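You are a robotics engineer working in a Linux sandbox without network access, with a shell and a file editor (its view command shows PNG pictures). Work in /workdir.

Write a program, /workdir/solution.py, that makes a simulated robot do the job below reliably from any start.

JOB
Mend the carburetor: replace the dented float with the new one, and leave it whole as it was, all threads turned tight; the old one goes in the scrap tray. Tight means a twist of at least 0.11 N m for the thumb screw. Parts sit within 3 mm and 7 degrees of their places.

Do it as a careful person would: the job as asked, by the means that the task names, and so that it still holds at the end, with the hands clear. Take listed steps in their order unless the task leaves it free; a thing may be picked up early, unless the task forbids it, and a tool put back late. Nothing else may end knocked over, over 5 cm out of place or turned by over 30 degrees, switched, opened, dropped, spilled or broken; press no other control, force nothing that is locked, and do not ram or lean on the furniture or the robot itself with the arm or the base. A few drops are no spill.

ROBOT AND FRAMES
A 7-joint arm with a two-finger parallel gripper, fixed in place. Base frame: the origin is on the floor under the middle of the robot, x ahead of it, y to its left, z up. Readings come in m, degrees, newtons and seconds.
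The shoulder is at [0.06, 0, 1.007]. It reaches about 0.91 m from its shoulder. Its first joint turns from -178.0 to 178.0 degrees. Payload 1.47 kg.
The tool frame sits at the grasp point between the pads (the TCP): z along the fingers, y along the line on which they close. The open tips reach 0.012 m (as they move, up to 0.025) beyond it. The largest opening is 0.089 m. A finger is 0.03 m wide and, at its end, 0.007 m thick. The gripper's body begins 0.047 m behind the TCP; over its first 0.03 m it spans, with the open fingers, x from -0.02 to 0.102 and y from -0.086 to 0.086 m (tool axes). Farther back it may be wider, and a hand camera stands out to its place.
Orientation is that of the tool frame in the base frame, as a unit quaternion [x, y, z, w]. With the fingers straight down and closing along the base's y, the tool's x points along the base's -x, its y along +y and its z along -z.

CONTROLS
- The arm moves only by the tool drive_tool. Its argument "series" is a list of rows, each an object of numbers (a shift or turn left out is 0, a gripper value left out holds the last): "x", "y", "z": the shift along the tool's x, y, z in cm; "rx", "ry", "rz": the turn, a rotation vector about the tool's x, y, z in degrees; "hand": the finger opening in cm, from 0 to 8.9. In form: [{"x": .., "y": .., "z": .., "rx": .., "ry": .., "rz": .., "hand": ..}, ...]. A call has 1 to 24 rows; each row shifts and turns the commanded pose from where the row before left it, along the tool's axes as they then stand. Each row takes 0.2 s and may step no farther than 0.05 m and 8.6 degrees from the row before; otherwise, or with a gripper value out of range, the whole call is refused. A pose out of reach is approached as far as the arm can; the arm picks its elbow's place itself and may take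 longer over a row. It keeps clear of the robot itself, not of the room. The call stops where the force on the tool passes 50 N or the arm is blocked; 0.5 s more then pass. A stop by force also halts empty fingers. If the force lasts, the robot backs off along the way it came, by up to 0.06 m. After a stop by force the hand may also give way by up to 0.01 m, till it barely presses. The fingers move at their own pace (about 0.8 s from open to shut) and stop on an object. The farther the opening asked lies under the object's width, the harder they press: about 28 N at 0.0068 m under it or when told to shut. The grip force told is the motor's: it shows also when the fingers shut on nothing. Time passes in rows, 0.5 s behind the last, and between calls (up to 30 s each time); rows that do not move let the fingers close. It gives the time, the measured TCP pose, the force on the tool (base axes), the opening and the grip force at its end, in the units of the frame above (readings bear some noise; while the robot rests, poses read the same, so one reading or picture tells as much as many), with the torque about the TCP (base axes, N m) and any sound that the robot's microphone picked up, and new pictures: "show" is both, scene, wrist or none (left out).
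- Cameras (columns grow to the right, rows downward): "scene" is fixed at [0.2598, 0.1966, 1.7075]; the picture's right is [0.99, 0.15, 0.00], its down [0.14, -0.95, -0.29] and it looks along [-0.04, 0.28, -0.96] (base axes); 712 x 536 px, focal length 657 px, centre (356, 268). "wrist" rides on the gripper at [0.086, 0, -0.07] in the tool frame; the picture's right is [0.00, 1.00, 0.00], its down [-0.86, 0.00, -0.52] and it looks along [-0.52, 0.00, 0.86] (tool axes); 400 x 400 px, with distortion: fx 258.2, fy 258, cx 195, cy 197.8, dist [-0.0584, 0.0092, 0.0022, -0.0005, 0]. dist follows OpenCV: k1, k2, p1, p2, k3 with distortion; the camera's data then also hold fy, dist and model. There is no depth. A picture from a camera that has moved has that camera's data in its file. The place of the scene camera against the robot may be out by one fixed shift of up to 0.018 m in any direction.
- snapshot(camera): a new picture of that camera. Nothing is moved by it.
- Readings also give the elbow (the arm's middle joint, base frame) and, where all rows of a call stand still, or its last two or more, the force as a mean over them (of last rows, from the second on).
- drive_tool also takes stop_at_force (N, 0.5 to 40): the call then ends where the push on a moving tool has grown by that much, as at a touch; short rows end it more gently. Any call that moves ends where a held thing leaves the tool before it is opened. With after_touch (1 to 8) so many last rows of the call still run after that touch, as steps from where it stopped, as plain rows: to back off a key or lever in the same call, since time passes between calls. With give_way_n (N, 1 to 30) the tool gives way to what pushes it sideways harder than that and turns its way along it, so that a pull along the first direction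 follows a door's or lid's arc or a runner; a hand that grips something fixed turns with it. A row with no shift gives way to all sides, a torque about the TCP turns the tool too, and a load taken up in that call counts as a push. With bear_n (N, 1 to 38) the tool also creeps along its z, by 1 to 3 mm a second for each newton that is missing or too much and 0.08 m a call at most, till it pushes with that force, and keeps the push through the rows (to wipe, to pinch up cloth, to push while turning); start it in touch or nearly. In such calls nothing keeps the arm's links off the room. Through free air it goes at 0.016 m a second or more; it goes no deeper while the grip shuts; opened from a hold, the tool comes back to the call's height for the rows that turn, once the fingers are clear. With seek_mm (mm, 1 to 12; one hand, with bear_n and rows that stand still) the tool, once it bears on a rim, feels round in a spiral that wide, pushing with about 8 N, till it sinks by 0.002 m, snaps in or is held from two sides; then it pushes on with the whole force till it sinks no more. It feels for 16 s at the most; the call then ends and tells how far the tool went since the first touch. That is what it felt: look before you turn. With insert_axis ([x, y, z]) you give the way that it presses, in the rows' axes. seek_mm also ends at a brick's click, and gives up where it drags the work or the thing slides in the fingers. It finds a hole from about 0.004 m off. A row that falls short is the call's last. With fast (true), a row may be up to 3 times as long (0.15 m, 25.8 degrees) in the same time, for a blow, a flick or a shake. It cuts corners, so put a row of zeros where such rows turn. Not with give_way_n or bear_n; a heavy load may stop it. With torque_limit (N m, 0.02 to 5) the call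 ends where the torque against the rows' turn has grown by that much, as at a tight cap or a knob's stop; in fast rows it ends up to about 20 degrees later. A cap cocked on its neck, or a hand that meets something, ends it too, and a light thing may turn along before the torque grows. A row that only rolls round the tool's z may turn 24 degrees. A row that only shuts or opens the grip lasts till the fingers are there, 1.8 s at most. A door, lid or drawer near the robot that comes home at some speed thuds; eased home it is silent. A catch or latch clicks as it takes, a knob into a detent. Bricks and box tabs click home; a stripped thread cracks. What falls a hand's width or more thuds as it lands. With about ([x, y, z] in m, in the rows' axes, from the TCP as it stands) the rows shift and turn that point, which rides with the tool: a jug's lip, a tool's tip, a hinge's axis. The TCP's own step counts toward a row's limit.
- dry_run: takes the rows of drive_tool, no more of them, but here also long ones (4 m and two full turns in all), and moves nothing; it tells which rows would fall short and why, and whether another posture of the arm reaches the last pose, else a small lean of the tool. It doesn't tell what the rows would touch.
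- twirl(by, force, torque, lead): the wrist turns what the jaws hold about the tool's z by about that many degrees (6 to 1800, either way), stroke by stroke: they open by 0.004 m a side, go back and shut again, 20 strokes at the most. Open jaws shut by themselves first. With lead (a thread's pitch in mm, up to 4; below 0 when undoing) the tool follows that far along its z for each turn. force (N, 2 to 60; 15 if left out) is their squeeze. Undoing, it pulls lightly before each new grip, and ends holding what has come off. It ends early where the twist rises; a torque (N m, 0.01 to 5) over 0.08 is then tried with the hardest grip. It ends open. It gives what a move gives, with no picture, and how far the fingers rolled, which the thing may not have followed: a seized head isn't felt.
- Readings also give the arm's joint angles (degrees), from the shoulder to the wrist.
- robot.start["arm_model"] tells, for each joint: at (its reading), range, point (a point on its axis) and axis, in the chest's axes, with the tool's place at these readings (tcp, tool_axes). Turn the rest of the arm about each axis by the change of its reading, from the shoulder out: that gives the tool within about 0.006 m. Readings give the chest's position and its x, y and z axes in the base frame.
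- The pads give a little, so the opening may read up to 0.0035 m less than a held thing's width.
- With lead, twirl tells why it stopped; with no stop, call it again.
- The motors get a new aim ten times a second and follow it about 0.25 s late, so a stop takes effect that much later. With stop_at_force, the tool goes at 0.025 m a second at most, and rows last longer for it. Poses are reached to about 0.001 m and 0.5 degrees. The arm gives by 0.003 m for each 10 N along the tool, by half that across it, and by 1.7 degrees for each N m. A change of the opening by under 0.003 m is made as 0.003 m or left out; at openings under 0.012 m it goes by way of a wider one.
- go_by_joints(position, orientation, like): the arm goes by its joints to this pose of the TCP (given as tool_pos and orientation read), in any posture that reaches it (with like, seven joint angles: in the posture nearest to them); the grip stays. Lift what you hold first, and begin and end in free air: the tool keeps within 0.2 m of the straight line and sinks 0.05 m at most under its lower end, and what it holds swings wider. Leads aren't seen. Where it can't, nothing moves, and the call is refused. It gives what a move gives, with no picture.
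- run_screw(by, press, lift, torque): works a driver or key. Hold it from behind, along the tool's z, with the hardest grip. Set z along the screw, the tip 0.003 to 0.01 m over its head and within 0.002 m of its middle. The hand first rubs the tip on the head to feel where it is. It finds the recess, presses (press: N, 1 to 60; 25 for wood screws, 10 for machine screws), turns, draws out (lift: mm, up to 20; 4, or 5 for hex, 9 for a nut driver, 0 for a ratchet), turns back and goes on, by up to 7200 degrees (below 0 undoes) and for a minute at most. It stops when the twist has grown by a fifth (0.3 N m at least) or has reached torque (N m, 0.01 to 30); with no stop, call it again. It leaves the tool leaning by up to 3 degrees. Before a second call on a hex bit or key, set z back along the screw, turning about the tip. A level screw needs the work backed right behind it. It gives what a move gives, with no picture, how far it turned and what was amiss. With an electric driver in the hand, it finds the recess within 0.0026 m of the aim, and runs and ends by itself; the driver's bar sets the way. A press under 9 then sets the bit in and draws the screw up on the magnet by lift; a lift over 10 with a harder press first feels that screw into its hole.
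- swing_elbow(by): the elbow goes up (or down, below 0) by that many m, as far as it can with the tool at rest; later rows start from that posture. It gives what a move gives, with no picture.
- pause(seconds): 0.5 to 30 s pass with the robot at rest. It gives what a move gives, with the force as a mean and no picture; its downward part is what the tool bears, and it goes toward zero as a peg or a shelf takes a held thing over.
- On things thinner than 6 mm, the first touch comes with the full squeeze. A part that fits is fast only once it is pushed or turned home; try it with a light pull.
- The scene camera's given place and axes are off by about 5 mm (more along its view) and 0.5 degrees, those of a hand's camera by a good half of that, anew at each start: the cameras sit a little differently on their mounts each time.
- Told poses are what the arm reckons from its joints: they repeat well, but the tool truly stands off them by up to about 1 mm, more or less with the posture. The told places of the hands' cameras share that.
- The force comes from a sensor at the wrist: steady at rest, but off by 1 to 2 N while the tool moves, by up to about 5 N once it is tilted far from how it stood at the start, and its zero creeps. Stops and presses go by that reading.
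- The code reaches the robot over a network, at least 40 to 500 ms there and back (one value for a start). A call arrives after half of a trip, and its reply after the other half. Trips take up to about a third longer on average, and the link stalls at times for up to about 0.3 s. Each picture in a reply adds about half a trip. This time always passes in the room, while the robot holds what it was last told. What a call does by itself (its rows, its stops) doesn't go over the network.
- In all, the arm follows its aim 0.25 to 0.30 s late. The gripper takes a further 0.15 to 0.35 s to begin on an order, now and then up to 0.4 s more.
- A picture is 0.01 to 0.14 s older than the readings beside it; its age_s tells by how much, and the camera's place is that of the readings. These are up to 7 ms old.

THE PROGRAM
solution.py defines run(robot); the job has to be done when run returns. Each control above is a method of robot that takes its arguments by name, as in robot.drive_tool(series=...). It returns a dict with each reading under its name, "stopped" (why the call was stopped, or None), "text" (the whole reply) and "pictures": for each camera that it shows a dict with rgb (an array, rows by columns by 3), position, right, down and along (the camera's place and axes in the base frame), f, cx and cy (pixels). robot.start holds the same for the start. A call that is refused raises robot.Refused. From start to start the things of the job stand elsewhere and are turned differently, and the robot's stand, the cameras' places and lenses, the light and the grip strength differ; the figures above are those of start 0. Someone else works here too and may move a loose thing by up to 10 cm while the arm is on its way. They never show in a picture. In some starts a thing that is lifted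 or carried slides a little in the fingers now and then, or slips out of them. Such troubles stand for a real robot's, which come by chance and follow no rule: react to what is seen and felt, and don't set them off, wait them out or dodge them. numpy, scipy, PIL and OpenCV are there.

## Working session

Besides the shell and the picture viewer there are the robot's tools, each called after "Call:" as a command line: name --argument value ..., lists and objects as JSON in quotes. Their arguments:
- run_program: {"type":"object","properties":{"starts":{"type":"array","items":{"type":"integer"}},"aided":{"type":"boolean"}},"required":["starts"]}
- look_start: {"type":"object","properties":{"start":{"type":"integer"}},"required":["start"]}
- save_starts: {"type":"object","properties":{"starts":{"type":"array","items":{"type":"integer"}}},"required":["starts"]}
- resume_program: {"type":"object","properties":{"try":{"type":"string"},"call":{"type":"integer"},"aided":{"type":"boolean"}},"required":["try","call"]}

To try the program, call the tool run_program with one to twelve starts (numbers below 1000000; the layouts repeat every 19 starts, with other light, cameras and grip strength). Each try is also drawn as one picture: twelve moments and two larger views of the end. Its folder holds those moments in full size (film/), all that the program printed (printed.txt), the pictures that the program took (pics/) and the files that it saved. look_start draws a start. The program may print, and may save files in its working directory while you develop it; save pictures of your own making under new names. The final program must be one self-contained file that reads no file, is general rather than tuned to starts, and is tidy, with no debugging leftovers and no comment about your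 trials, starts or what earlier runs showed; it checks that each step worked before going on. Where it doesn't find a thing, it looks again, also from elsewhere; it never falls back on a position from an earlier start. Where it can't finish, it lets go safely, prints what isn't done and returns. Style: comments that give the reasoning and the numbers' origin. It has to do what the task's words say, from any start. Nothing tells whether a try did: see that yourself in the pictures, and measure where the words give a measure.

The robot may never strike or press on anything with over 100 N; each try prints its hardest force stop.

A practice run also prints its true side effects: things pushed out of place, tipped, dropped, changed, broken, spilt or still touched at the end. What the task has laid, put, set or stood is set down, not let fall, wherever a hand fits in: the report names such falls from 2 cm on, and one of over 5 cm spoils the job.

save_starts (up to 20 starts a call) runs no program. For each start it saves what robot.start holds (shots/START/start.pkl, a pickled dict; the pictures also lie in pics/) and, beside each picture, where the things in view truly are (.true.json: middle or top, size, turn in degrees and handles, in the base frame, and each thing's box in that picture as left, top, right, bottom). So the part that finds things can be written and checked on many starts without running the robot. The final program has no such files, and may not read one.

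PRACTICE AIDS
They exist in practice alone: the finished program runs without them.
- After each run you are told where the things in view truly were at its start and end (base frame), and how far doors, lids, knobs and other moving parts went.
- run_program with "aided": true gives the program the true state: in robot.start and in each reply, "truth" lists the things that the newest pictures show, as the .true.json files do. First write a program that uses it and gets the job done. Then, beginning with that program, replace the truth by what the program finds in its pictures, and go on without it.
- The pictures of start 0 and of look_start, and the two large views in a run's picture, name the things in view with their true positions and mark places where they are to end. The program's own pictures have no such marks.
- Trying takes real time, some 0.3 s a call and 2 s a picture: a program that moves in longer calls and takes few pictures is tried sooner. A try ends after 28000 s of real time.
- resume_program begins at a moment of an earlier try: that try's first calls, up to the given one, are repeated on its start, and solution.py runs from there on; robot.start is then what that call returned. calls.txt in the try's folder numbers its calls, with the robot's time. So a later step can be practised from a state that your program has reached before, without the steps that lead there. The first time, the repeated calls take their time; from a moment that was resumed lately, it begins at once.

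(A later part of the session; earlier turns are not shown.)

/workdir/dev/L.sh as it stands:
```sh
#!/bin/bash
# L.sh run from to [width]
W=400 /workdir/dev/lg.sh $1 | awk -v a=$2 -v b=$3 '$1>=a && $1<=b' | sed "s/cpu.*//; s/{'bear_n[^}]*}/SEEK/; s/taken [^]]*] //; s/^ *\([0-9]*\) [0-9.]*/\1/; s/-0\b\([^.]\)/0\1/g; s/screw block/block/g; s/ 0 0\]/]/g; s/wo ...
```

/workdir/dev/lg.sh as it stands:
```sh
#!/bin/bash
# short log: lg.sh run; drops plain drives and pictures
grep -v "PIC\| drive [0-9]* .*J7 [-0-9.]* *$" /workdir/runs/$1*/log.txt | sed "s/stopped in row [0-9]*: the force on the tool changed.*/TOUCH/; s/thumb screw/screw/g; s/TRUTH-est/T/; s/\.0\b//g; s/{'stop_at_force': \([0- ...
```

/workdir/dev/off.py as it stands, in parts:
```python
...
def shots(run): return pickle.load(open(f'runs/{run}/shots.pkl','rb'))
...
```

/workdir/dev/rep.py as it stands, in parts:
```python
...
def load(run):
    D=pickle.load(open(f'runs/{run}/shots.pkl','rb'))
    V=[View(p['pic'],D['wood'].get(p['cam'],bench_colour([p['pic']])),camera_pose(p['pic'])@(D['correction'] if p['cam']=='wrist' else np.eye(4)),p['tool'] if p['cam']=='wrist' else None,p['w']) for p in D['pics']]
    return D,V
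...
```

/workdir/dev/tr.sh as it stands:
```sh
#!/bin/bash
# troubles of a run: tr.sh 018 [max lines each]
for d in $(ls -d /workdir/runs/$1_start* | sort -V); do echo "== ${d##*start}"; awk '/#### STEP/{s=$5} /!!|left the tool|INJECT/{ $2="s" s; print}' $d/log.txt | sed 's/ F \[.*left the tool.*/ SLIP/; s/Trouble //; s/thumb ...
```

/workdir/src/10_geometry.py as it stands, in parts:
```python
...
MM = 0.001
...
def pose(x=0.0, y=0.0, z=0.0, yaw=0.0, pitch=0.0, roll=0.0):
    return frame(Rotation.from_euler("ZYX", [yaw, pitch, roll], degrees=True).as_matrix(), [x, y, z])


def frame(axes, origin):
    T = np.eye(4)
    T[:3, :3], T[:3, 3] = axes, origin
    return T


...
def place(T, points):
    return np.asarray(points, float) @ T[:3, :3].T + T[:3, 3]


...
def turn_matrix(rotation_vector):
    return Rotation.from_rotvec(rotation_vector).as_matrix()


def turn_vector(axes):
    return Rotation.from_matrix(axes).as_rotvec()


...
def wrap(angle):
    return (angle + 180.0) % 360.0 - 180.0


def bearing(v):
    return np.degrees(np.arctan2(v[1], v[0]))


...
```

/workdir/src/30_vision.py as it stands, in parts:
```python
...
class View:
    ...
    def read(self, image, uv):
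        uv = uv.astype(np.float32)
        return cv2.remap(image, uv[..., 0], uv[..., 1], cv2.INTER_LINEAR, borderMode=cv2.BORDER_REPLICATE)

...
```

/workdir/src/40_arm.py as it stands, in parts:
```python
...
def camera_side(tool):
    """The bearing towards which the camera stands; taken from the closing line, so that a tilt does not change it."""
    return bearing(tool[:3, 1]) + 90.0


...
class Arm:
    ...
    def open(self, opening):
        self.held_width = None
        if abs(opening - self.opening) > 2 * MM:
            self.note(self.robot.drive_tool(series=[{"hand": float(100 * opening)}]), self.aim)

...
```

Call:
run_program --starts '[39,40,41,42,43,44,47,48,49,50]' --aided true

```text
start 39: the program ran to its end; ended at 1889 s after 472 calls; force stops 0; side effects: none; picture: runs/023_start39/film.png
truly, at the start (base frame, m): new float middle [0.496, -0.225, 0.73], turned 178.0 degrees; air horn middle [0.466, -0.07, 0.854], turned -90.0 degrees; thumb screw middle [0.426, -0.02, 0.843], turned -90.0 degrees; thumb screw middle [0.426, -0.12, 0.843], turned -90.0 degrees; scrap top [0.563, 0.122, 0.724], turned -90.0 degrees; scrap tray middle [0.563, 0.122, 0.734], turned -90.0 degrees
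truly, at the end (base frame, m): new float middle [0.496, -0.225, 0.73], turned 178.0 degrees; air horn middle [0.466, -0.07, 0.854], turned -90.0 degrees; thumb screw middle [0.426, -0.02, 0.843], turned -90.0 degrees; thumb screw middle [0.468, -0.137, 0.738], turned -152.0 degrees; scrap top [0.563, 0.122, 0.724], turned -90.0 degrees; screw block middle [0.56, -0.24, 0.729], turned -90.0 degrees; leaflet middle [0.765, -0.072, 0.853], turned -87.0 degrees; coil lead middle [0.492, -0.474, 0.816]; scrap tray middle [0.563, 0.122, 0.734], turned -90.0 degrees; lead boot middle [0.368, -0.445, 0.729], turned -91.0 degrees; lead boot middle [0.482, -0.54, 0.865], turned -90.0 degrees; lead boot middle [0.4, -0.511, 0.729], turned 0.0 degrees; lead boot middle [0.334, -0.511, 0.729], turned 0.0 degrees
Stopped: there is no way to take the thumb screw. Not done: take out the first screw; take out the second screw; lift off the air horn; lift out the baffle; put the dented float in the tray; fit the new float; put the baffle back; put the air horn back; tighten the first screw; tighten the second screw; see that the dented float is still in the tray.

start 40: the program ran to its end; ended at 2419 s after 648 calls; force stops 0; side effects: none; picture: runs/023_start40/film.png
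truly, at the start (base frame, m): new float middle [0.285, 0.305, 0.73], turned 0.0 degrees; air horn middle [0.308, 0.421, 0.854], turned -45.0 degrees; thumb screw middle [0.245, 0.429, 0.843], turned -45.0 degrees; thumb screw middle [0.315, 0.358, 0.843], turned -45.0 degrees; scrap top [0.125, 0.586, 0.724], turned -21.0 degrees; scrap tray middle [0.125, 0.586, 0.734], turned -21.0 degrees
truly, at the end (base frame, m): new float middle [0.285, 0.305, 0.73], turned 0.0 degrees; bowl baffle middle [0.286, 0.627, 0.731], turned -45.0 degrees; air horn middle [0.425, 0.257, 0.739], turned -45.0 degrees; thumb screw middle [0.48, 0.383, 0.74], turned -164.0 degrees; thumb screw middle [0.51, 0.353, 0.74], turned -134.0 degrees; dented float middle [0.28, 0.408, 0.821], turned -42.0 degrees; scrap top [0.125, 0.586, 0.724], turned -21.0 degrees; screw block middle [0.495, 0.368, 0.729], turned -45.0 degrees; scrap tray middle [0.125, 0.586, 0.734], turned -21.0 degrees; leaflet middle [0.477, 0.687, 0.853], turned -53.0 degrees; coil lead middle [0.612, 0.154, 0.816]
Stopped: there is no way to take the dented float. Not done: put the dented float in the tray; fit the new float; put the baffle back; put the air horn back; tighten the first screw; tighten the second screw; see that the dented float is still in the tray.

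start 41: the program ran to its end; ended at 11669 s after 5895 calls; force stops 23, the hardest at 90 N; side effects: none; picture: runs/023_start41/film.png
truly, at the start (base frame, m): new float middle [0.521, 0.211, 0.73], turned 131.0 degrees; air horn middle [0.379, 0.351, 0.854], turned -45.0 degrees; thumb screw middle [0.315, 0.358, 0.843], turned -45.0 degrees; thumb screw middle [0.386, 0.287, 0.843], turned -45.0 degrees; scrap top [0.293, 0.523, 0.724], turned -36.0 degrees; coil lead middle [0.683, 0.083, 0.816]; lead boot middle [0.723, 0.03, 0.865], turned -45.0 degrees; lead boot middle [0.575, 0.016, 0.729], turned -46.0 degrees
truly, at the end (base frame, m): new float middle [0.361, 0.331, 0.816], turned -44.0 degrees; bowl baffle middle [0.37, 0.342, 0.834], turned -45.0 degrees; air horn middle [0.173, 0.344, 0.737], turned -91.0 degrees; thumb screw middle [0.55, 0.311, 0.74], turned -89.0 degrees; thumb screw middle [0.581, 0.28, 0.74], turned -149.0 degrees; dented float middle [0.293, 0.573, 0.734], turned -11.0 degrees; scrap top [0.293, 0.566, 0.724], turned -27.0 degrees; lead boot middle [0.723, 0.03, 0.867], turned -81.0 degrees; coil lead middle [0.743, 0.057, 0.827]; lead boot middle [0.644, -0.008, 0.729], turned 45.0 degrees; lead boot middle [0.679, 0.155, 0.729], turned -148.0 degrees; lead boot middle [0.66, -0.07, 0.729], turned 45.0 degrees; lead boot middle [0.598, -0.054, 0.729], turned 45.0 degrees; lead boot middle [0.613, -0.117, 0.729], turned 45.0 degrees; screw block middle [0.565, 0.297, 0.729], turned -44.0 degrees
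Stopped: stopped in row 5: the force on the tool passed its limit at 78 N (the readings are from after the stop); the commanded pose is now the measured one. Not done: put the air horn back; tighten the first screw; tighten the second screw; see that the dented float is still in the tray.
While withdrawing: stopped in row 3: the force on the tool passed its limit at 62 N (the readings are from after the stop); the commanded pose is now the measured one.
While withdrawing: the arm fell short.

start 42: the program ran to its end; ended at 2421 s after 625 calls; force stops 0; side effects: none; picture: runs/023_start42/film.png
truly, at the start (base frame, m): new float middle [0.395, -0.26, 0.73], turned 132.0 degrees; air horn middle [0.466, -0.07, 0.854], turned -90.0 degrees; thumb screw middle [0.426, -0.02, 0.843], turned -90.0 degrees; thumb screw middle [0.426, -0.12, 0.843], turned -90.0 degrees; scrap top [0.454, 0.178, 0.724], turned -71.0 degrees; screw block middle [0.56, -0.24, 0.729], turned -90.0 degrees; coil lead middle [0.492, -0.474, 0.816]; leaflet middle [0.743, -0.167, 0.853], turned -96.0 degrees; lead boot middle [0.482, -0.54, 0.865], turned -90.0 degrees; lead boot middle [0.368, -0.445, 0.729], turned -91.0 degrees
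truly, at the end (base frame, m): new float middle [0.438, -0.079, 0.827], turned -72.0 degrees; bowl baffle middle [0.616, 0.164, 0.731], turned -90.0 degrees; air horn middle [0.327, 0.11, 0.739], turned -90.0 degrees; thumb screw middle [0.566, -0.221, 0.74], turned -169.0 degrees; dented float middle [0.461, 0.18, 0.734], turned -71.0 degrees; scrap top [0.455, 0.178, 0.724], turned -71.0 degrees; screw block middle [0.564, -0.242, 0.729], turned -94.0 degrees; leaflet middle [0.743, -0.167, 0.853], turned -96.0 degrees; scrap tray middle [0.455, 0.178, 0.734], turned -71.0 degrees; coil lead middle [0.492, -0.474, 0.816]; lead boot middle [0.368, -0.445, 0.729], turned -91.0 degrees
Stopped: there is no way to take the new float. Not done: fit the new float; put the baffle back; put the air horn back; tighten the first screw; tighten the second screw; see that the dented float is still in the tray.

start 43: the program ran to its end; ended at 8785 s after 5007 calls; force stops 7, the hardest at 81 N; side effects: none; picture: runs/023_start43/film.png
truly, at the start (base frame, m): new float middle [0.489, -0.075, 0.73], turned 178.0 degrees; air horn middle [0.466, 0.08, 0.854], turned -90.0 degrees; thumb screw middle [0.426, 0.13, 0.843], turned -90.0 degrees; thumb screw middle [0.426, 0.03, 0.843], turned -90.0 degrees; scrap top [0.551, 0.251, 0.724], turned -95.0 degrees; scrap tray middle [0.551, 0.251, 0.734], turned -95.0 degrees
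truly, at the end (base frame, m): new float middle [0.489, -0.075, 0.73], turned 178.0 degrees; bowl baffle middle [0.442, 0.081, 0.84], turned -90.0 degrees; air horn middle [0.432, 0.278, 0.737], turned 100.0 degrees; thumb screw middle [0.563, -0.065, 0.74], turned 131.0 degrees; thumb screw middle [0.559, -0.108, 0.74], turned 165.0 degrees; dented float middle [0.439, 0.08, 0.816], turned -90.0 degrees; scrap top [0.594, 0.272, 0.724], turned -84.0 degrees; scrap tray middle [0.594, 0.272, 0.734], turned -84.0 degrees; leaflet middle [0.781, 0.195, 0.853], turned -89.0 degrees; screw block middle [0.562, -0.087, 0.729], turned -95.0 degrees
Stopped: the air horn is not where it was. Not done: lift off the air horn; lift out the baffle; put the dented float in the tray; fit the new float; put the baffle back; put the air horn back; tighten the first screw; tighten the second screw; see that the dented float is still in the tray.

start 44: the program ran to its end; ended at 2528 s after 796 calls; force stops 0; side effects: none; picture: runs/023_start44/film.png
truly, at the start (base frame, m): new float middle [0.384, 0.205, 0.73], turned -34.0 degrees; air horn middle [0.344, 0.386, 0.854], turned -45.0 degrees; thumb screw middle [0.28, 0.393, 0.843], turned -45.0 degrees; thumb screw middle [0.351, 0.322, 0.843], turned -45.0 degrees; scrap top [0.287, 0.611, 0.724], turned -54.0 degrees; leaflet middle [0.611, 0.493, 0.853], turned -34.0 degrees; scrap tray middle [0.287, 0.611, 0.734], turned -54.0 degrees; screw block middle [0.53, 0.332, 0.729], turned -45.0 degrees
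truly, at the end (base frame, m): new float middle [0.384, 0.205, 0.73], turned -34.0 degrees; bowl baffle middle [0.457, 0.272, 0.731], turned -45.0 degrees; air horn middle [0.093, 0.489, 0.739], turned -45.0 degrees; thumb screw middle [0.518, 0.346, 0.74], turned 153.0 degrees; thumb screw middle [0.548, 0.316, 0.74], turned 14.0 degrees; dented float middle [0.333, 0.365, 0.826], turned -97.0 degrees; scrap top [0.287, 0.611, 0.724], turned -54.0 degrees; screw block middle [0.532, 0.331, 0.729], turned -46.0 degrees; leaflet middle [0.611, 0.493, 0.853], turned -34.0 degrees; scrap tray middle [0.287, 0.611, 0.734], turned -54.0 degrees; coil lead middle [0.648, 0.118, 0.816]; lead boot middle [0.54, 0.052, 0.729], turned -46.0 degrees
Stopped: there is no way to take the dented float. Not done: put the dented float in the tray; fit the new float; put the baffle back; put the air horn back; tighten the first screw; tighten the second screw; see that the dented float is still in the tray.

start 47: the program ran to its end; ended at 671 s after 362 calls; force stops 0; side effects: none; picture: runs/023_start47/film.png
truly, at the start (base frame, m): new float middle [0.429, 0.137, 0.73], turned -133.0 degrees; air horn middle [0.466, 0.03, 0.854], turned -90.0 degrees; thumb screw middle [0.426, 0.08, 0.843], turned -90.0 degrees; thumb screw middle [0.426, -0.02, 0.843], turned -90.0 degrees; scrap top [0.573, 0.219, 0.724], turned -115.0 degrees
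truly, at the end (base frame, m): new float middle [0.429, 0.137, 0.73], turned -133.0 degrees; air horn middle [0.466, 0.03, 0.854], turned -90.0 degrees; thumb screw middle [0.326, -0.028, 0.73], turned -87.0 degrees; scrap top [0.573, 0.219, 0.724], turned -115.0 degrees; screw block middle [0.56, -0.14, 0.729], turned -90.0 degrees; lead boot middle [0.368, -0.345, 0.729], turned -91.0 degrees; coil lead middle [0.492, -0.374, 0.816]; lead boot middle [0.334, -0.411, 0.729], turned 0.0 degrees; lead boot middle [0.4, -0.411, 0.729], turned 0.0 degrees; lead boot middle [0.482, -0.44, 0.865], turned -90.0 degrees; scrap tray middle [0.573, 0.219, 0.734], turned -115.0 degrees; lead boot middle [0.367, -0.466, 0.729], turned 0.0 degrees; lead boot middle [0.301, -0.466, 0.729], turned 0.0 degrees
Stopped: the arm cannot get there. Not done: take out the second screw; lift off the air horn; lift out the baffle; put the dented float in the tray; fit the new float; put the baffle back; put the air horn back; tighten the first screw; tighten the second screw; see that the dented float is still in the tray.

start 48: the program ran to its end; ended at 3038 s after 1069 calls; force stops 0; side effects: none; picture: runs/023_start48/film.png
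truly, at the start (base frame, m): new float middle [0.464, 0.067, 0.73], turned 44.0 degrees; air horn middle [0.466, 0.23, 0.854], turned -90.0 degrees; thumb screw middle [0.426, 0.28, 0.843], turned -90.0 degrees; thumb screw middle [0.426, 0.18, 0.843], turned -90.0 degrees; scrap top [0.506, 0.454, 0.724], turned -95.0 degrees; scrap tray middle [0.506, 0.454, 0.734], turned -95.0 degrees
truly, at the end (base frame, m): new float middle [0.44, 0.229, 0.816], turned -90.0 degrees; bowl baffle middle [0.338, 0.055, 0.727], turned -111.0 degrees; air horn middle [0.357, 0.47, 0.739], turned -90.0 degrees; thumb screw middle [0.563, 0.081, 0.74], turned 164.0 degrees; thumb screw middle [0.563, 0.037, 0.74], turned -180.0 degrees; dented float middle [0.514, 0.457, 0.734], turned -69.0 degrees; scrap top [0.506, 0.454, 0.724], turned -95.0 degrees; lead boot middle [0.368, -0.145, 0.729], turned -91.0 degrees; screw block middle [0.563, 0.059, 0.729], turned -89.0 degrees; coil lead middle [0.492, -0.174, 0.816]; lead boot middle [0.334, -0.211, 0.729], turned 0.0 degrees; lead boot middle [0.4, -0.211, 0.729], turned 0.0 degrees; lead boot middle [0.482, -0.24, 0.865], turned -90.0 degrees; lead boot middle [0.367, -0.266, 0.729], turned 0.0 degrees
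Stopped: the baffle is not where it was. Not done: put the baffle back; put the air horn back; tighten the first screw; tighten the second screw; see that the dented float is still in the tray.

start 49: the program ran to its end; ended at 5911 s after 3071 calls; force stops 9, the hardest at 84 N; side effects: none; picture: runs/023_start49/film.png
truly, at the start (base frame, m): new float middle [0.052, 0.579, 0.73], turned 100.0 degrees; air horn middle [0.238, 0.563, 0.854], turned -45.0 degrees; thumb screw middle [0.174, 0.57, 0.843], turned -45.0 degrees; thumb screw middle [0.245, 0.499, 0.843], turned -45.0 degrees; scrap top [0.109, 0.679, 0.724], turned -33.0 degrees
truly, at the end (base frame, m): new float middle [0.221, 0.542, 0.816], turned -45.0 degrees; bowl baffle middle [0.221, 0.546, 0.84], turned -45.0 degrees; air horn middle [0.268, 0.439, 0.737], turned 72.0 degrees; thumb screw middle [0.41, 0.527, 0.74], turned -133.0 degrees; thumb screw middle [0.441, 0.496, 0.74], turned -136.0 degrees; dented float middle [0.114, 0.685, 0.734], turned -17.0 degrees; scrap top [0.109, 0.679, 0.724], turned -33.0 degrees; screw block middle [0.425, 0.511, 0.729], turned -45.0 degrees; scrap tray middle [0.109, 0.679, 0.734], turned -33.0 degrees; leaflet middle [0.415, 0.817, 0.853], turned -40.0 degrees; lead boot middle [0.445, 0.327, 0.729], turned -113.0 degrees
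Stopped: the arm fell short. Not done: put the air horn back; tighten the first screw; tighten the second screw; see that the dented float is still in the tray.

start 50: the program ran to its end; ended at 662 s after 222 calls; force stops 0; side effects: none; picture: runs/023_start50/film.png
truly, at the start (base frame, m): new float middle [0.343, 0.338, 0.73], turned -88.0 degrees; air horn middle [0.344, 0.457, 0.854], turned -45.0 degrees; thumb screw middle [0.28, 0.464, 0.843], turned -45.0 degrees; thumb screw middle [0.351, 0.393, 0.843], turned -45.0 degrees; scrap top [0.219, 0.387, 0.724], turned -157.0 degrees; scrap tray middle [0.219, 0.387, 0.734], turned -157.0 degrees
truly, at the end (base frame, m): new float middle [0.343, 0.338, 0.73], turned -88.0 degrees; air horn middle [0.344, 0.457, 0.854], turned -45.0 degrees; thumb screw middle [0.187, 0.533, 0.73], turned 153.0 degrees; thumb screw middle [0.546, 0.387, 0.74], turned -133.0 degrees; scrap top [0.22, 0.385, 0.724], turned -156.0 degrees; scrap tray middle [0.22, 0.385, 0.734], turned -156.0 degrees; leaflet middle [0.532, 0.741, 0.853], turned -52.0 degrees; screw block middle [0.53, 0.403, 0.729], turned -45.0 degrees
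Stopped: the arm fell short. Not done: take out the second screw; lift off the air horn; lift out the baffle; put the dented float in the tray; fit the new float; put the baffle back; put the air horn back; tighten the first screw; tighten the second screw; see that the dented float is still in the tray.
```

```bash
cd /workdir && dev/tr.sh 023 9
```

```text
== 39
  56 s1 INJECT drop screw 0.17549198718154618 
  71 s1 !! plan screw Seat OutOfReach there is no way to take the screw x31
== 40
  225 s5 INJECT drop dented float 0.17740995594995046 
  238 s5 !! plan dented float Bin OutOfReach there is no way to take the dented float x23
  256 s5 !! pick dented float the hand met something beside the dented float x8
== 41
  125 s3 INJECT drop air horn 0.3108402316261072 
  296 s3 !! pick air horn the fingers did not close on the air horn x7
  629 s3 !! locate air horn stopped in row 12: the force on the tool passed its limit at 60 N (the readings are from after 
  770 s3 !! locate air horn stopped in row 11: the force on the tool passed its limit at 58 N (the readings are from after 
  2036 s6 !! put Layover Stuck the new float met something on its way down x2
  2129 s8 !! plan air horn Seat OutOfReach there is no way to take the air horn 
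  2312 s8 !! pick air horn the air horn is not where it was x5
  2701 s8 !! pick air horn the fingers did not close on the air horn x13
  3263 s8 drive 1 [1.5 -12.2 40.1 | 179.9 -1.0 -158.6] SLIP 
== 42
  269 s6 INJECT drop new float 0.8153469596597899 
  284 s6 !! plan new float Seat OutOfReach there is no way to take the new float x31
== 43
  136 s3 INJECT drop air horn 0.6600708704079181 
  284 s3 !! locate air horn stopped in row 4: the force on the tool passed its limit at 74 N (the readings are from after  
  286 s3 !! locate air horn stopped in row 3: the force on the tool passed its limit at 60 N (the readings are from after  
  288 s3 !! locate air horn stopped in row 3: the force on the tool passed its limit at 81 N (the readings are from after  
  290 s3 !! locate air horn stopped in row 3: the force on the tool passed its limit at 61 N (the readings are from after  x2
  292 s3 !! locate air horn stopped in row 3: the force on the tool passed its limit at 80 N (the readings are from after  
  296 s3 !! locate air horn stopped in row 3: the force on the tool passed its limit at 54 N (the readings are from after  
  480 s3 !! pick air horn the fingers did not close on the air horn x18
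  2413 s3 !! pick air horn the air horn is not where it was x6
== 44
  64 s1 INJECT drop screw 0.1459419226414994 
  128 s1 !! put Seat OutOfReach the arm fell short x7
  141 s1 !! recover OutOfReach the arm fell short x6
  222 s1 !! bring screw Seat the screw does not stay in place 
  390 s5 INJECT drop dented float 0.16132693605920806 
  402 s5 !! plan dented float Bin OutOfReach there is no way to take the dented float x29
  423 s5 !! pick dented float the hand met something beside the dented float x2
== 47
  100 s2 INJECT drop screw 0.5217156923934054 
  171 s2 !! put Seat OutOfReach the arm cannot get there x30
== 48
  302 s7 INJECT drop baffle 0.163627361869018 
  343 s7 !! pick baffle the baffle is not where it was x31
== 49
  133 s3 INJECT drop air horn 0.5487803448559355 
  189 s3 !! locate air horn stopped in row 9: the force on the tool passed its limit at 61 N (the readings are from after  
  356 s3 !! locate air horn stopped in row 4: the force on the tool passed its limit at 74 N (the readings are from after  
  358 s3 !! locate air horn stopped in row 4: the force on the tool passed its limit at 84 N (the readings are from after  
  360 s3 !! locate air horn stopped in row 3: the force on the tool passed its limit at 60 N (the readings are from after  
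  362 s3 !! locate air horn stopped in row 3: the force on the tool passed its limit at 70 N (the readings are from after  
  518 s3 !! locate air horn stopped in row 12: the force on the tool passed its limit at 53 N (the readings are from after 
  575 s3 !! locate air horn stopped in row 10: the force on the tool passed its limit at 55 N (the readings are from after 
  722 s3 !! locate air horn stopped in row 1: the force on the tool passed its limit at 68 N (the readings are from after  
== 50
  94 s2 INJECT drop screw 0.4240252866347892 
  173 s2 !! put Seat OutOfReach the arm cannot get there x4
  175 s2 !! recover OutOfReach the arm fell short x8
  184 s2 !! put Seat Cramped there is no room to put the screw down 
  185 s2 !! put Anywhere OutOfReach the arm cannot get there x2
```

```bash
cd /workdir && dev/L.sh 023_start47 100 180 200 | grep -v "search\|twirl\|PIC" | tail -32; echo; dev/L.sh 023_start50 150 186 200 | grep -v "search\|twirl\|PIC" | head -40
```

```text
121 = refine screw [138.7 221.4 -105.2 | 95.1 -90 93.4] sup 0.88 seen 1.00 col 0.97 T [ 0.5 0.7 -0.6] yaw -81 tilt 90 
121 = recognise screw [138.7 221.4 -105.2 | 95.1 -90 93.4] 0.88 
122 = plan screw Seat grip [16.8 13.1 -10 | -30 0 90] cost 66.3+61+2 tool [130.8 207 -88.4 | 98.4 -60 -180] to [172.9 2.5 -85.6 | 25.6 0 180] open 0.044 -> Layover 
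122 > pick screw
129 = confirm screw True [138.7 221.4 -105.2 | 95.1 -90 93.4] d [ 0.1 -0.9 0. ] 0.6 sup 0.82 seen 1.00 col 0.99 T [ 0.4 1.2 -0.6] yaw -81 tilt 90
132 = confirm screw True [138.8 220.9 -105.2 | 95.1 -90 93.4] d [ 0.5 -1.1 0. ] 1.8 sup 0.72 seen 1.00 col 0.98 T [ 0.2 1.7 -0.6] yaw -81 tilt 90
134 > put Layover
139 = regard [-7.7 10 20 | 0 30 -90] (0.92 [ 0. -0.1 0.3] 0) (0.92 [ 0. -0.1 0.4] 2.2) T [ 0.9 0.7 -1.8] yaw 26 tilt 90 
141 = regard [-7.7 10 20 | 0 30 -90] (0.85 [ 0. -0. 0.3] 0) (0.85 [ 0. -0.1 0.3] 2.1) T [ 0.9 0.4 -0.9] yaw 26 tilt 90 
143 drive 9 f3 [173.2 2.9 -84.4 | 25.3 -0.1 179.9] F [-0.2, 0.2, 0.3] w 0.0329 J7 34.7 TOUCH
143 = lower Layover True gap 0.8 target [170 -10 -105.3 | 25.6 -30 90] 
145 > locate screw
152 swing 0 {'by': 0.3} [149.8 -1 1.8 | 146.9 -5.2 179.9] F [-0.2, 0.5, -0.1] w 0.044 J7 -71.3 {'out of reach, approached as far as the arm can': 'row 1'}
157 swing 0 {'by': 0.3} [169.9 -8.3 2.7 | -2.8 -5 180] F [0, 0.6, -0.1] w 0.044 J7 64.7 {'out of reach, approached as far as the arm can': 'row 1'}
158 = refine screw [160.3 -14.7 -105.2 | 95.4 -90 20.4] sup 0.90 seen 1.00 col 0.97 T [ 1.1 0.3 -0.6] yaw -154 tilt 90 
158 = recognise screw [160.3 -14.7 -105.2 | 95.4 -90 20.4] 0.90 
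159 = plan screw Seat grip [-18 0 15.2 | 180 30 180] cost 37.5+62+31 tool [166.9 -28.4 -87.2 | 115.8 -60 -180] to [148.2 112 -62.8 | 89.9 30 180] open 0.032 -> Seat 
159 > pick screw
164 swing 0 {'by': 0.3} [167.3 -27.8 -37.4 | 115.7 -59.8 -179.9] F [-0.4, 0.8, -0.5] w 0.0319 J7 -0.3 {'out of reach, approached as far as the arm can': 'row 1'}
165 = confirm screw True [160.3 -14.7 -105.2 | -84.6 90 -20.4] d [ 0.1 -0.4 0. ] 0.2 sup 0.85 seen 1.00 col 0.98 T [ 1. 0.5 -0.6] yaw -154 tilt 90
168 = confirm screw True [160.3 -14.9 -105.2 | -84.6 90 -20.4] d [ 0.5 -0.2 0. ] 0.2 sup 0.90 seen 1.00 col 0.97 T [ 0.8 0.6 -0.6] yaw -154 tilt 90
170 > put Seat
171 dry (row 3: joint 6 at its end (1 is at the shoulder); short by 0.023 m and 15 degrees; another posture of the arm reaches th
171 !! put Seat OutOfReach the arm cannot get there
171 > recover 
175 > put Seat
176 dry (row 1: joint 5, 6 at its end (1 is at the shoulder); short by 0.081 m and 9 degrees; another posture of the arm reaches the
177 dry (row 1: joint 5, 6 at its end (1 is at the shoulder); short by 0.081 m and 9 degrees; another posture of the arm reaches the
178 dry (row 1: joint 1, 6 at its end (1 is at the shoulder); short by 0.159 m and 14 degrees; another posture of the arm reaches th
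178 !! put Seat OutOfReach the arm cannot get there
178 > recover 
180 > put Seat

150 swing 0 {'by': 0.3} [-199.3 1.4 2.7 | -164.5 -5 179.9] F [0, 0.7, -0.3] w 0.0325 J7 -69.6 {'out of reach, approached as far as the arm can': 'row 1'}
155 = refine screw [-182.7 -1.5 -105.2 | 95.1 -90 24.7] sup 0.97 seen 1.00 col 0.97 T [ 0.1 0.3 -0. ] yaw -150 tilt 90 
155 = recognise screw [-182.7 -1.5 -105.2 | 95.1 -90 24.7] 0.97 
156 dry (row 6: the arm is stretched; short by 0.028 m and 8 degrees; no clear posture reaches the last pose from here; it does w
158 = plan screw Seat grip [-18 0 15.2 | 180 30 180] cost 37.5+60+32 tool [-175.1 -14.6 -87.2 | 119.8 -60 -180] to [135.8 106.5 -62.8 | 135.1 30 -180] open 0.032 -> Seat 
158 > pick screw
162 = confirm screw True [-182.7 -1.5 -105.2 | -84.9 90 -24.7] d [-0.1 0.3 -0. ] 0.5 sup 0.93 seen 1.00 col 0.98 T [ 0.1 0.2 -0. ] yaw -150 tilt 90
165 = confirm screw True [-182.7 -1.3 -105.2 | -84.9 90 -24.7] d [ 0.1 -0.4 0. ] 0.3 sup 0.97 seen 1.00 col 0.97 T [ 0. 0.4 -0. ] yaw -150 tilt 90
167 > put Seat
170 swing 0 {'by': 0.3} [-175.1 -13.9 2.9 | 119.6 -60.1 -180] F [0.2, 0.5, -0.2] w 0.0192 J7 162.5 {'out of reach, approached as far as the arm can': 'row 1'}
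172 dry (row 2: joint 6, 7 at its end (1 is at the shoulder); short by 0.011 m and 17 degrees; another posture of the arm r
173 dry (row 2: joint 6 at its end (1 is at the shoulder); short by 0.208 m and 30 degrees; no clear posture reaches the last pos
173 !! put Seat OutOfReach the arm cannot get there
173 > recover 
174 dry (row 1: joint 6 at its end (1 is at the shoulder); short by 0.021 m and 0 degrees; another posture of the arm reaches the la
175 drive 8 [-40 -17 188 | 110.7 -3.8 -179.9] F [0, 0.8, -0.2] w 0.0192 J7 173.8 {'out of reach, approached as far as the arm can': 'row 6 (row 6: joint 5, 6, 7 at its end (1 is at the shoulder); shor
175 !! recover OutOfReach the arm fell short
175 > recover 
175 > put Seat
176 dry (row 1: joint 6, 7 at its end (1 is at the shoulder); short by 0.093 m and 52 degrees; another posture of the arm reaches th
177 dry (row 1: joint 6, 7 at its end (1 is at the shoulder); short by 0.123 m and 39 degrees; another posture of the arm reaches th
178 dry (row 1: joint 6, 7 at its end (1 is at the shoulder); short by 0.149 m and 48 degrees; another posture of the arm reaches
178 !! put Seat OutOfReach the arm cannot get there
178 > recover 
178 > put Seat
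179 dry (row 1: joint 6, 7 at its end (1 is at the shoulder); short by 0.043 m and 32 degrees; another posture of the arm reaches
180 dry (row 1: joint 6, 7 at its end (1 is at the shoulder); short by 0.051 m and 21 degrees; another posture of the arm reaches
181 dry (row 2: joint 6, 7 at its end (1 is at the shoulder); short by 0.074 m and 41 degrees; another posture of the arm r
181 !! put Seat OutOfReach the arm cannot get there
181 > recover 
181 > put Seat
182 dry (row 1: joint 6, 7 at its end (1 is at the shoulder); short by 0.043 m and 44 degrees; another posture of the arm reaches
183 dry (row 1: joint 6, 7 at its end (1 is at the shoulder); short by 0.057 m and 32 degrees; another posture of the arm reaches
184 dry (row 2: joint 6, 7 at its end (1 is at the shoulder); short by 0.067 m and 59 degrees; another posture of the arm r
184 !! put Seat OutOfReach the arm cannot get there
184 > recover 
184 > put Seat
184 !! put Seat Cramped there is no room to put the screw down
184 > recover 
184 > put Anywhere
```

```bash
cd /workdir && dev/L.sh 023_start44 100 145 200 | grep -v "search\|twirl\|PIC" | head -40; echo; dev/L.sh 023_start48 302 365 200 | grep -v "search\|twirl\|PIC\|drive" | head -30
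```

```text
100 > locate screw
112 = refine screw [-66.2 -145.8 -105.2 | 106 -90 -121.2] sup 0.97 seen 1.00 col 0.96 T [-0.1 0.6 -0.1] yaw -105 tilt 90 
112 = recognise screw [-66.2 -145.8 -105.2 | 106 -90 -121.2] 0.97 
113 = plan screw Seat grip [18 0 15.2 | 0 30 180] cost 37.5+73+34 tool [-80.9 -141.8 -87.2 | -15.1 -60 180] to [174.4 98.9 -62.8 | 165 30 -180] open 0.032 -> Seat 
113 > pick screw
117 = confirm screw True [-66.2 -145.8 -105.2 | 106 -90 -121.2] d [ 0.1 -0.2 -0. ] 0.2 sup 0.82 seen 1.00 col 0.88 T [-0.1 0.7 -0.1] yaw -105 tilt 90
120 = confirm screw True [-66.2 -145.9 -105.2 | 106 -90 -121.2] d [-0.6 0.4 0. ] 0.3 sup 0.91 seen 1.00 col 0.89 T [ 0.2 0.5 -0.1] yaw -105 tilt 90
122 > put Seat
127 swing 0 {'by': 0.3} [98.6 28.1 74.6 | 112 3.6 179.9] F [0.1, 0.6, -0.5] w 0.0193 J7 -8.4 {'out of reach, approached as far as the arm can': 'row 1'}
128 drive 10 [153.3 78 74.1 | 149.1 22.3 -180] F [0.3, 0.8, -1.4] w 0.0193 J7 -26.5 {'out of reach, approached as far as the arm can': 'row 8 (row 8: joint 1 at its end (1 is at the shoulder); short b
128 !! put Seat OutOfReach the arm fell short
128 > recover 
129 dry (row 1: joint 1 at its end (1 is at the shoulder); short by 0.183 m and 0 degrees; another posture of the arm reaches the la
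131 swing 0 {'by': 0.3} [1.7 -1.1 269.6 | 99.1 -0.4 -179.8] F [0.6, 0.4, -0.5] w 0.0193 J7 3.3 {'out of reach, approached as far as the arm can': 'row 1'}
131 > put Seat
134 swing 0 {'by': 0.3} [130.1 -50.6 261.4 | 133.7 15.8 179.9] F [0.2, 0.8, -1.3] w 0.0193 J7 -37 {'out of reach, approached as far as the arm can': 'row 1'}
138 swing 0 {'by': 0.3} [170.7 87.3 -0.1 | 162.6 28.8 -179.9] F [0.1, 0.9, -1.6] w 0.0193 J7 -35.9 {'out of reach, approached as far as the arm can': 'row 1'}
139 drive 1 [171.1 88.4 -2.6 | 163.1 28.8 -179.9] F [-0.1, 0.9, -1.9] w 0.0193 J7 -36.6 {'out of reach, approached as far as the arm can': 'row 1 (row 1: joint 1 at its end (1 is at the shoulder); sho
139 !! put Seat OutOfReach the arm fell short
139 > recover 
140 dry (row 1: joint 1 at its end (1 is at the shoulder); short by 0.248 m and 0 degrees; another posture of the arm reaches the la
141 drive 12 [163.7 83.1 12.4 | 158.9 27.1 179.9] F [-0.3, 0.5, -1.3] w 0.0193 J7 -32.7 {'out of reach, approached as far as the arm can': 'row 1 (row 1: joint 1 at its end (1 is at the shoulder); sho
141 !! recover OutOfReach the arm fell short
141 > recover 
142 dry (row 1: joint 1 at its end (1 is at the shoulder); short by 0.236 m and 0 degrees; another posture of the arm reaches the la
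144 swing 0 {'by': 0.3} [0.3 -0.2 269.9 | 98.7 -0.1 -179.9] F [0.3, 0.2, -0.5] w 0.0193 J7 7.3 {'out of reach, approached as far as the arm can': 'row 1'}
144 > put Seat

302 INJECT drop baffle 0.163627361869018
304 !! put Seat Trouble it slipped out of the fingers
304 > recover 
304 > locate baffle
310 swing 0 {'by': 0.3} [155.3 -120.1 27.2 | 169.4 -6.5 180] F [-0.5, 0.1, 0] w 0 J7 -73.5 {'out of reach, approached as far as the arm can': 'row 1'}
316 swing 0 {'by': 0.3} [199.5 -112.4 26.7 | 25.6 -4.9 180] F [-0.2, -0.3, -0.1] w 0 J7 64.6 {'out of reach, approached as far as the arm can': 'row 1'}
317 = refine baffle [174.3 -129.2 -108 | -21.2 0 90] sup 0.69 seen 0.79 col 0.84 T [-0.7 -1.5 -0.1] yaw -21 tilt 90 
317 = recognise baffle [174.3 -129.2 -108 | -21.2 0 90] 0.69 
324 swing 0 {'by': 0.3} [181.7 -144.1 27.4 | 100.1 -25 180] F [-0.1, 0.1, -0.2] w 0 J7 42.1 {'out of reach, approached as far as the arm can': 'row 1'}
328 swing 0 {'by': 0.3} [152.6 -119.8 27.3 | 175.1 -5.1 180] F [-0.1, -0.1, 0.1] w 0 J7 -67.4 {'out of reach, approached as far as the arm can': 'row 1'}
333 = refine baffle [173.9 -129.5 -108 | -21.6 0 90] sup 0.79 seen 0.90 col 0.81 T [-0.3 -1.2 -0.1] yaw -21 tilt 90 
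333 = recognise baffle [173.9 -129.5 -108 | -21.6 0 90] 0.79 
334 = plan baffle Seat grip [0 20.1 10 | 90 -90 0] cost 26.3+19+62 tool [170.2 -138.8 -87.9 | -111.6 0 -180] to [-64.5 -147.4 -82.4 | 92.3 -60 -180] open 0.034 -> Layover 
334 > pick baffle
340 = confirm baffle True [173.9 -129.5 -108 | -21.6 0 90] d [ 0. -0.2 -0. ] 0.3 sup 0.72 seen 0.83 col 0.53 T [-0.3 -1.2 -0.1] yaw -21 tilt 90
343 = confirm baffle False [173.9 -129.6 -108 | -21.5 0 90] d [-0.2 -0.3 -0. ] 0.6 sup 0.42 seen 0.43 col 0.07 T [-0.3 -1.2 -0.1] yaw -21 tilt 90
343 !! pick baffle Trouble the baffle is not where it was
343 > recover 
344 > locate baffle
348 swing 0 {'by': 0.3} [181.8 -144.7 27.4 | 100.5 -25.2 -180] F [0.2, 0.3, -0.2] w 0.0339 J7 41.8 {'out of reach, approached as far as the arm can': 'row 1'}
352 swing 0 {'by': 0.3} [153.2 -118.9 26.6 | 175.3 -5.1 -179.9] F [-0.3, -0.2, -0.3] w 0.0339 J7 -72.3 {'out of reach, approached as far as the arm can': 'row 1'}
357 = refine baffle [174.1 -129.4 -108 | -21.2 0 90] sup 0.80 seen 0.99 col 0.81 T [-0.5 -1.3 -0.1] yaw -21 tilt 90 
357 = recognise baffle [174.1 -129.4 -108 | -21.2 0 90] 0.80 
358 = plan baffle Seat grip [0 20.1 10 | 90 -90 0] cost 26.3+19+62 tool [170.5 -138.8 -87.9 | -111.2 0 -180] to [-64.5 -147.4 -82.4 | 92.3 -60 -180] open 0.034 -> Layover 
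358 > pick baffle
363 = confirm baffle True [174.1 -129.4 -108 | -21.2 0 90] d [-0.2 -0.1 -0. ] 0.3 sup 0.69 seen 0.82 col 0.51 T [-0.4 -1.2 -0.1] yaw -21 tilt 90
```

```bash
cd /workdir && python3 - <<'P'
import pickle,numpy as np
np.set_printoptions(precision=4,suppress=True,linewidth=200)
s=pickle.load(open('shots/1/start.pkl','rb')); m=s['arm_model']
for k,v in m.items(): print(k,np.array(v) if not isinstance(v,(str,dict)) else v)
print(s['joint angles'],s['elbow'],s['tool_pos'],s['orientation'])
P
head -c 1500 runs/023_start44/calls.txt; ls runs/023_start44 | head -20
```

```text
at [  62.57  -52.25  -47.06  126.84  -35.48   93.69 -153.37]
range [[-175.  175.]
 [-116.  118.]
 [-175.  175.]
 [  -3.  181.]
 [-175.  175.]
 [ -95.  178.]
 [-175.  175.]]
point [[ 0.06    0.      0.    ]
 [ 0.06    0.      0.    ]
 [-0.0467 -0.2056  0.1794]
 [-0.0025 -0.2039  0.2077]
 [ 0.3196 -0.0928  0.2926]
 [ 0.3196 -0.0928  0.2926]
 [ 0.3875 -0.0588  0.1955]]
axis [[ 0.      0.      1.    ]
 [-0.8875  0.4607  0.    ]
 [-0.3643 -0.7018  0.6122]
 [-0.3981  0.7116  0.5789]
 [ 0.8922  0.447   0.064 ]
 [-0.4479  0.8941 -0.0004]
 [-0.0002 -0.0005 -1.    ]]
slides [False False False False False False False]
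tcp [ 0.3875 -0.0589  0.0457]
tool_axes [[-1.      0.0004  0.0002]
 [ 0.0004  1.     -0.0005]
 [-0.0002 -0.0005 -1.    ]]
[62.6, -52.3, -47.1, 126.8, -35.5, 93.7, -153.4] [-0.0019, -0.2041, 1.215] [0.3875, -0.0588, 1.0526] [0.0, 1.0, 0.0, 0.0]
1 0.9 s drive_tool
2 4.0 s go_by_joints
3 4.8 s drive_tool
4 5.8 s drive_tool
5 6.8 s go_by_joints
6 7.5 s drive_tool
7 8.4 s drive_tool
8 10.4 s go_by_joints
9 12.0 s drive_tool
10 13.4 s drive_tool
11 14.5 s swing_elbow
12 15.3 s drive_tool
13 16.9 s drive_tool
14 17.7 s drive_tool
15 20.1 s drive_tool
16 21.0 s drive_tool
17 22.4 s drive_tool
18 23.2 s drive_tool
19 25.8 s drive_tool
20 26.6 s drive_tool
21 29.7 s drive_tool
22 31.7 s drive_tool
23 32.8 s swing_elbow
24 33.6 s drive_tool
25 36.0 s drive_tool
26 37.1 s swing_elbow
27 37.9 s drive_tool
28 40.2 s drive_tool
29 41.7 s drive_tool
30 44.4 s drive_tool
31 45.2 s drive_tool
32 51.1 s dry_run
33 54.1 s drive_tool
34 55.1 s swing_elbow
35 56.7 s drive_tool
36 58.0 s swing_elbow
37 58.8 s drive_tool
38 59.1 s dry_run
39 62.1 s drive_tool
40 63.3 s swing_elbow
41 64.1 s drive_tool
42 64.2 s dry_run
43 67.2 s drive_tool
44 69.2 s drive_tool
45 70.0 s drive_tool
46 71.9 s dry_run
47 73.5 s drive_tool
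48 73.6 s dry_run
49 74.6 s drive_tool
50 77.6 s drive_tool
51 78.8 s drive_tool
52 79.6 s drive_tool
53 80.4 s drive_tool
54 81.3 s drive_tool
55 83.5 s drive_tool
56 84.2 s drive_tool
57 85.7 s drive_tool
58 149.2 s twirl
59 151.4 s drive_tool
60 227.5 s twirl
61 229.7 s drive_tool
62 260.6 s twirl
63 261.8 s drive_tool
64 262.7 s drive_tool
65 263.9 s drive_tool
66 265.2 s drive_tool
67 265.4 s dry_run
68 268.4 s drive_tool
69 270.4 s drive_tool
70 271.1 s drive_tool
71 272.7 s dry_run
72 275.3 s drive_tool
73 276.1 s drcalls.txt
film
film.png
log.txt
pics
printed.txt
shots.pkl
solution.py
state1.pkl
state2.pkl
state3.pkl
state4.pkl
state5.pkl
```

```bash
cd /workdir && cat > dev/ik.py <<'P'
import sys; sys.argv=['x']; exec(open('dev/rep.py').read())
s=pickle.load(open('shots/1/start.pkl','rb')); m=s['arm_model']; CH=np.array(s['chest position'])
PT,AX,AT=np.array(m['point'])+CH,np.array(m['axis']),np.array(m['at']); T0=frame(np.array(m['tool_axes']).T,np.array(m['tcp'])+CH)
def fk(q,full=False):
    M=np.eye(4); J=[]
    for p,a,d in zip(PT,AX,np.radians(q-AT)):
        J.append((place(M,p),M[:3,:3]@a)); R=turn_matrix(a/np.linalg.norm(a)*d); M=M@frame(R,p-R@p)
    return (M@T0,J) if full else M@T0
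def ik(T,q=None,j3=0):
    az=bearing(T[:3,3]-PT[0]); q=np.array([az,-10,j3,90,0,95,-wrap(camera_side(T)-az)],float) if q is None else q.copy(); q[2]=j3
    for _ in range(60):
        F,J=fk(q,True); e=np.r_[T[:3,3]-F[:3,3],turn_vector(T[:3,:3]@F[:3,:3].T)]
        if np.abs(e).max()<1e-4: return q
        A=np.array([np.r_[np.cross(a,F[:3,3]-p),a] for p,a in J]).T; A[:,2]=0
        d=np.degrees(A.T@np.linalg.solve(A@A.T+1e-4*np.eye(6),e)); q+=d*min(1,15/np.abs(d).max())
    return q*np.nan
def tool(C,x,y,z,a,b,c): return C@pose(x*MM,y*MM,z*MM,a,b,c)
if __name__=='__main__':
  print(fk(np.array([105.0,-19.8,0.2,109.2,0,90.6,-74.7]))[:3,3], fk(np.zeros(7))[:3], [p-PT[0] for p,a in fk(np.zeros(7),True)[1]])
  for run,L in [('023_start47',[(166.9,-28.4,-87,115.8,-60,180),(166.9,-28.4,0,115.8,-60,180),(148,112,-63,89.9,30,180),(148,112,0,89.9,30,180),(148,112,70,89.9,30,180)]),('023_start50',[(-175,-14,-87,119.8,-60,180),(-175,-14,3,119.8,-60,180),(-175,-14,75,119.8,-60,180),(135.8,106,-63,135,30,180),(135.8,106,70,135,30,180)]),('023_start44',[(-81,-142,-87,-15,-60,180),(174,99,-63,165,30,180),(174,99,70,165,30,180)])]:
    C=pickle.load(open(f'runs/{run}/shots.pkl','rb'))['C']; print(run)
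    for l in L: print(l,ik(tool(C,*l)).round())
P
python3 dev/ik.py
```

```text
[-0.04  0.35  1.13] [[-1.   -0.   -0.   -0.04]
 [ 0.   -1.   -0.   -0.  ]
 [-0.   -0.    1.    1.89]] [array([0., 0., 0.]), array([0., 0., 0.]), array([ 0.  , -0.  ,  0.29]), array([ 0.05, -0.  ,  0.29]), array([-0.02, -0.  ,  0.64]), array([-0.02, -0.  ,  0.64]), array([-0.1 , -0.  ,  0.73])]
023_start47
(166.9, -28.4, -87, 115.8, -60, 180) [ -43.   21.    0.  149.  105.   57. -169.]
(166.9, -28.4, 0, 115.8, -60, 180) [ -42.    1.    0.  154.   96.   54. -152.]
(148, 112, -63, 89.9, 30, 180) [-10.  50.   0.  74.  -5.  85.  -9.]
(148, 112, 0, 89.9, 30, 180) [-10.  45.   0.  72.  -5.  92.  -9.]
(148, 112, 70, 89.9, 30, 180) [-10.  42.   0.  66.  -5. 102. -10.]
023_start50
(-175, -14, -87, 119.8, -60, 180) [ 76.  51.   0. 129.   1. -60.   0.]
(-175, -14, 3, 119.8, -60, 180) [ 76.  34.   0. 137.   1. -51.  -0.]
(-175, -14, 75, 119.8, -60, 180) [ 76.  20.   0. 140.   1. -40.  -0.]
(135.8, 106, -63, 135, 30, 180) [nan nan nan nan nan nan nan]
(135.8, 106, 70, 135, 30, 180) [nan nan nan nan nan nan nan]
023_start44
(-81, -142, -87, -15, -60, 180) [ 88.  43.   0. 105. -27.  88. 164.]
(174, 99, -63, 165, 30, 180) [ 45.  42.   0.  92. -34.  59. -54.]
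(174, 99, 70, 165, 30, 180) [ 46.  30.   0.  88. -30.  73. -62.]
```

```bash
cd /workdir && for d in runs/*_start*; do [ -f $d/log.txt ] || continue; awk -v d=${d#runs/} '/#### STEP/{s=$5} /INJECT/{inj=$1} /> (pick|put)/{w=$4" "$5" "$6} /left the tool/{ if(!(inj && $1-inj<4)){ match($0,/\[[^]]*\]/); print d, $1, "s"s, w, "|", prev, "->", substr($0,RSTART,RLENGTH)}} /drive/{match($0,/\[[^|]*\|/); prev=substr($0,RSTART,RLENGTH)}' $d/log.txt; done | cut -c1-170 | head -30; dev/L.sh 023_start43 270 292 170 | grep -v "search\|PIC\|swing" | head -24
```

```text
016_start3 220 s6 put Seat  | [-116.6 -130.2 -44.9 | -> [-116.4 -131.4 39.7 | -22.3 0.1 179.9]
016_start4 43 s1 put Seat  | [48.3 -39.9 65.9 | -> [138.8 43.9 66.0 | 103.9 0.6 -179.8]
018_start17 402 s9 put Thread  | [48.1 -36.2 37.4 | -> [47.2 -36.4 72.9 | 124.6 13.1 179.4]
018_start8 88 s2 put Seat  | [-51.5 -41.0 91.7 | -> [109.4 68.7 92.1 | 143.3 -0.3 -179.7]
018_start9 426 s10 put Thread  | [150.7 97.6 -24.4 | -> [150.3 96.9 68.3 | 77.5 10.3 172.1]
018_start9 519 s10 put Seat  | [180.5 -77.2 -19.0 | -> [192.7 -2.2 -19.7 | 83.7 -23.6 179.9]
021_start38 317 s7 put Seat  | [118.4 -134.9 -39.4 | -> [117.4 -134.3 37.0 | 90.4 0.1 -179.9]
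021_start41 123 s3 put Parking  | [-68.0 11.0 64.3 | -> [-121.0 -19.7 57.1 | -180.0 -0.2 -179.9]
021_start46 366 s7 put Anywhere  | [244.7 -29.5 -34.6 | -> [245.0 -29.1 -57.2 | 92.7 -0.3 179.8]
023_start41 3263 s8 pick air horn | [1.7 -14.7 35.0 | -> [1.5 -12.2 40.1 | 179.9 -1.0 -158.6]
023_start41 3472 s8 pick air horn | [0.9 -14.4 35.2 | -> [0.9 -12.0 39.8 | 179.7 -0.7 -158.5]
023_start41 5425 s8 pick air horn | [482.1 44.3 76.2 | -> [499.7 25.1 76.4 | 104.2 -0.2 -178.9]
023_start41 5425 s8 pick air horn | [499.7 25.1 76.4 | -> 
023_start49 724 s3 put Parking  | [475.4 36.0 86.9 | -> [380.7 12.7 73.7 | 131.3 -8.8 -179.2]
023_start49 724 s3 put Parking  | [380.7 12.7 73.7 | -> 
282 = refine air horn [504 21.9 -115 | 89.9] sup 0.27 seen 0.82 col 0.82 T [-701.1 -55.2 -1.5] yaw -170 tilt 165 
282 = recognise air horn [504 21.9 -115 | 89.9] 0.27 
284 drive 12 [480.4 5.5 85.2 | -13.3 -11.8 -177.8] F [5.3, -12.8, -5.1] w 0 J7 58.4 the force on the tool passed its limit at 74 N (the readings are from af {'stopped in 
284 !! locate air horn Trouble the force on the tool passed its limit at 74 N (the readings are from after the stop); 
284 > recover 
284 > locate air horn
286 drive 12 [479.6 5.7 85.7 | -8.6 -14.8 -175.9] F [6.4, -12.4, -4.8] w 0 J7 56.1 the force on the tool passed its limit at 60 N (the readings are from af {'stopped in r
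286 !! locate air horn Trouble the force on the tool passed its limit at 60 N (the readings are from after the stop); 
286 > recover 
286 > locate air horn
288 drive 12 [478.2 5.5 86.9 | -3.4 -18.3 -174.1] F [7.5, -14.4, -5.4] w 0 J7 53.6 the force on the tool passed its limit at 81 N (the readings are from af {'stopped in r
288 !! locate air horn Trouble the force on the tool passed its limit at 81 N (the readings are from after the stop); 
288 > recover 
288 > locate air horn
290 drive 12 [476.4 4.5 89.2 | 0.5 -21.6 -173.1] F [7.8, -13.7, -5.5] w 0 J7 52.8 the force on the tool passed its limit at 61 N (the readings are from af {'stopped in ro
290 !! locate air horn Trouble the force on the tool passed its limit at 61 N (the readings are from after the stop); 
290 > recover 
290 > locate air horn
292 drive 12 [473.1 1.7 93.1 | 4.4 -24.6 -171.7] F [6.4, -15.6, -3.3] w 0 J7 51.8 the force on the tool passed its limit at 80 N (the readings are from af {'stopped in ro
292 !! locate air horn Trouble the force on the tool passed its limit at 80 N (the readings are from after the stop); 
292 > recover 
292 > locate air horn
```

```bash
cd /workdir && cat dev/pm.py; grep -h "recognise" runs/023_start39/log.txt | head -1; grep -h "= recognise" runs/023_start4[024]/log.txt | cut -c1-150 | awk '!s[$5$6]++' | head; for r in 39:70 40:237 42:283 44:401 43:150 41:140; do grep "PIC" runs/023_start${r%:*}/log.txt | awk -v n=${r#*:} '$1<=n{l=$1} END{printf "%s ", l}'; done
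```

```text
import sys; a=sys.argv[1:]; sys.argv=['x']
exec(open('dev/rep.py').read())
ims=[];lab=[]
for x in a:
    r,n=x.split(':'); D,V=load(r if '_' in r else '018_start'+r); i=byn(D,int(n)); ims.append(draw(V[i],[(SH[a],T) for a,T in D['pics'][i]['fits']],whole=True,size=300)); lab.append(x)
mont(ims,4,'v/m.png',1,lab)
  37   68.9   = recognise screw block [170.4 94.1 -115.0 | 180.0 -0.0 0.0] 1.00 cpu 0.8
  35   61.5   = recognise screw block [170.2 93.9 -115.0 | 180.0 -0.0 0.0] 1.00 cpu 0.9
 214  669.8     = recognise scrap tray [-247.2 -11.9 -115.0 | -156.0 -0.0 0.0] 0.82 cpu 1.8
 238  713.1     = recognise dented float [-15.3 -34.7 -16.0 | 4.9 12.0 148.7] 0.75 cpu 20.4
 259  726.6     = recognise new float [185.7 -66.4 -104.7 | -138.1 -0.0 0.0] 0.87 cpu 22.7
  77  282.1     = recognise thumb screw [256.6 -23.5 -109.0 | 82.0 0.0 180.0] 0.99 cpu 3.4
66 234 280 398 149 138 
```

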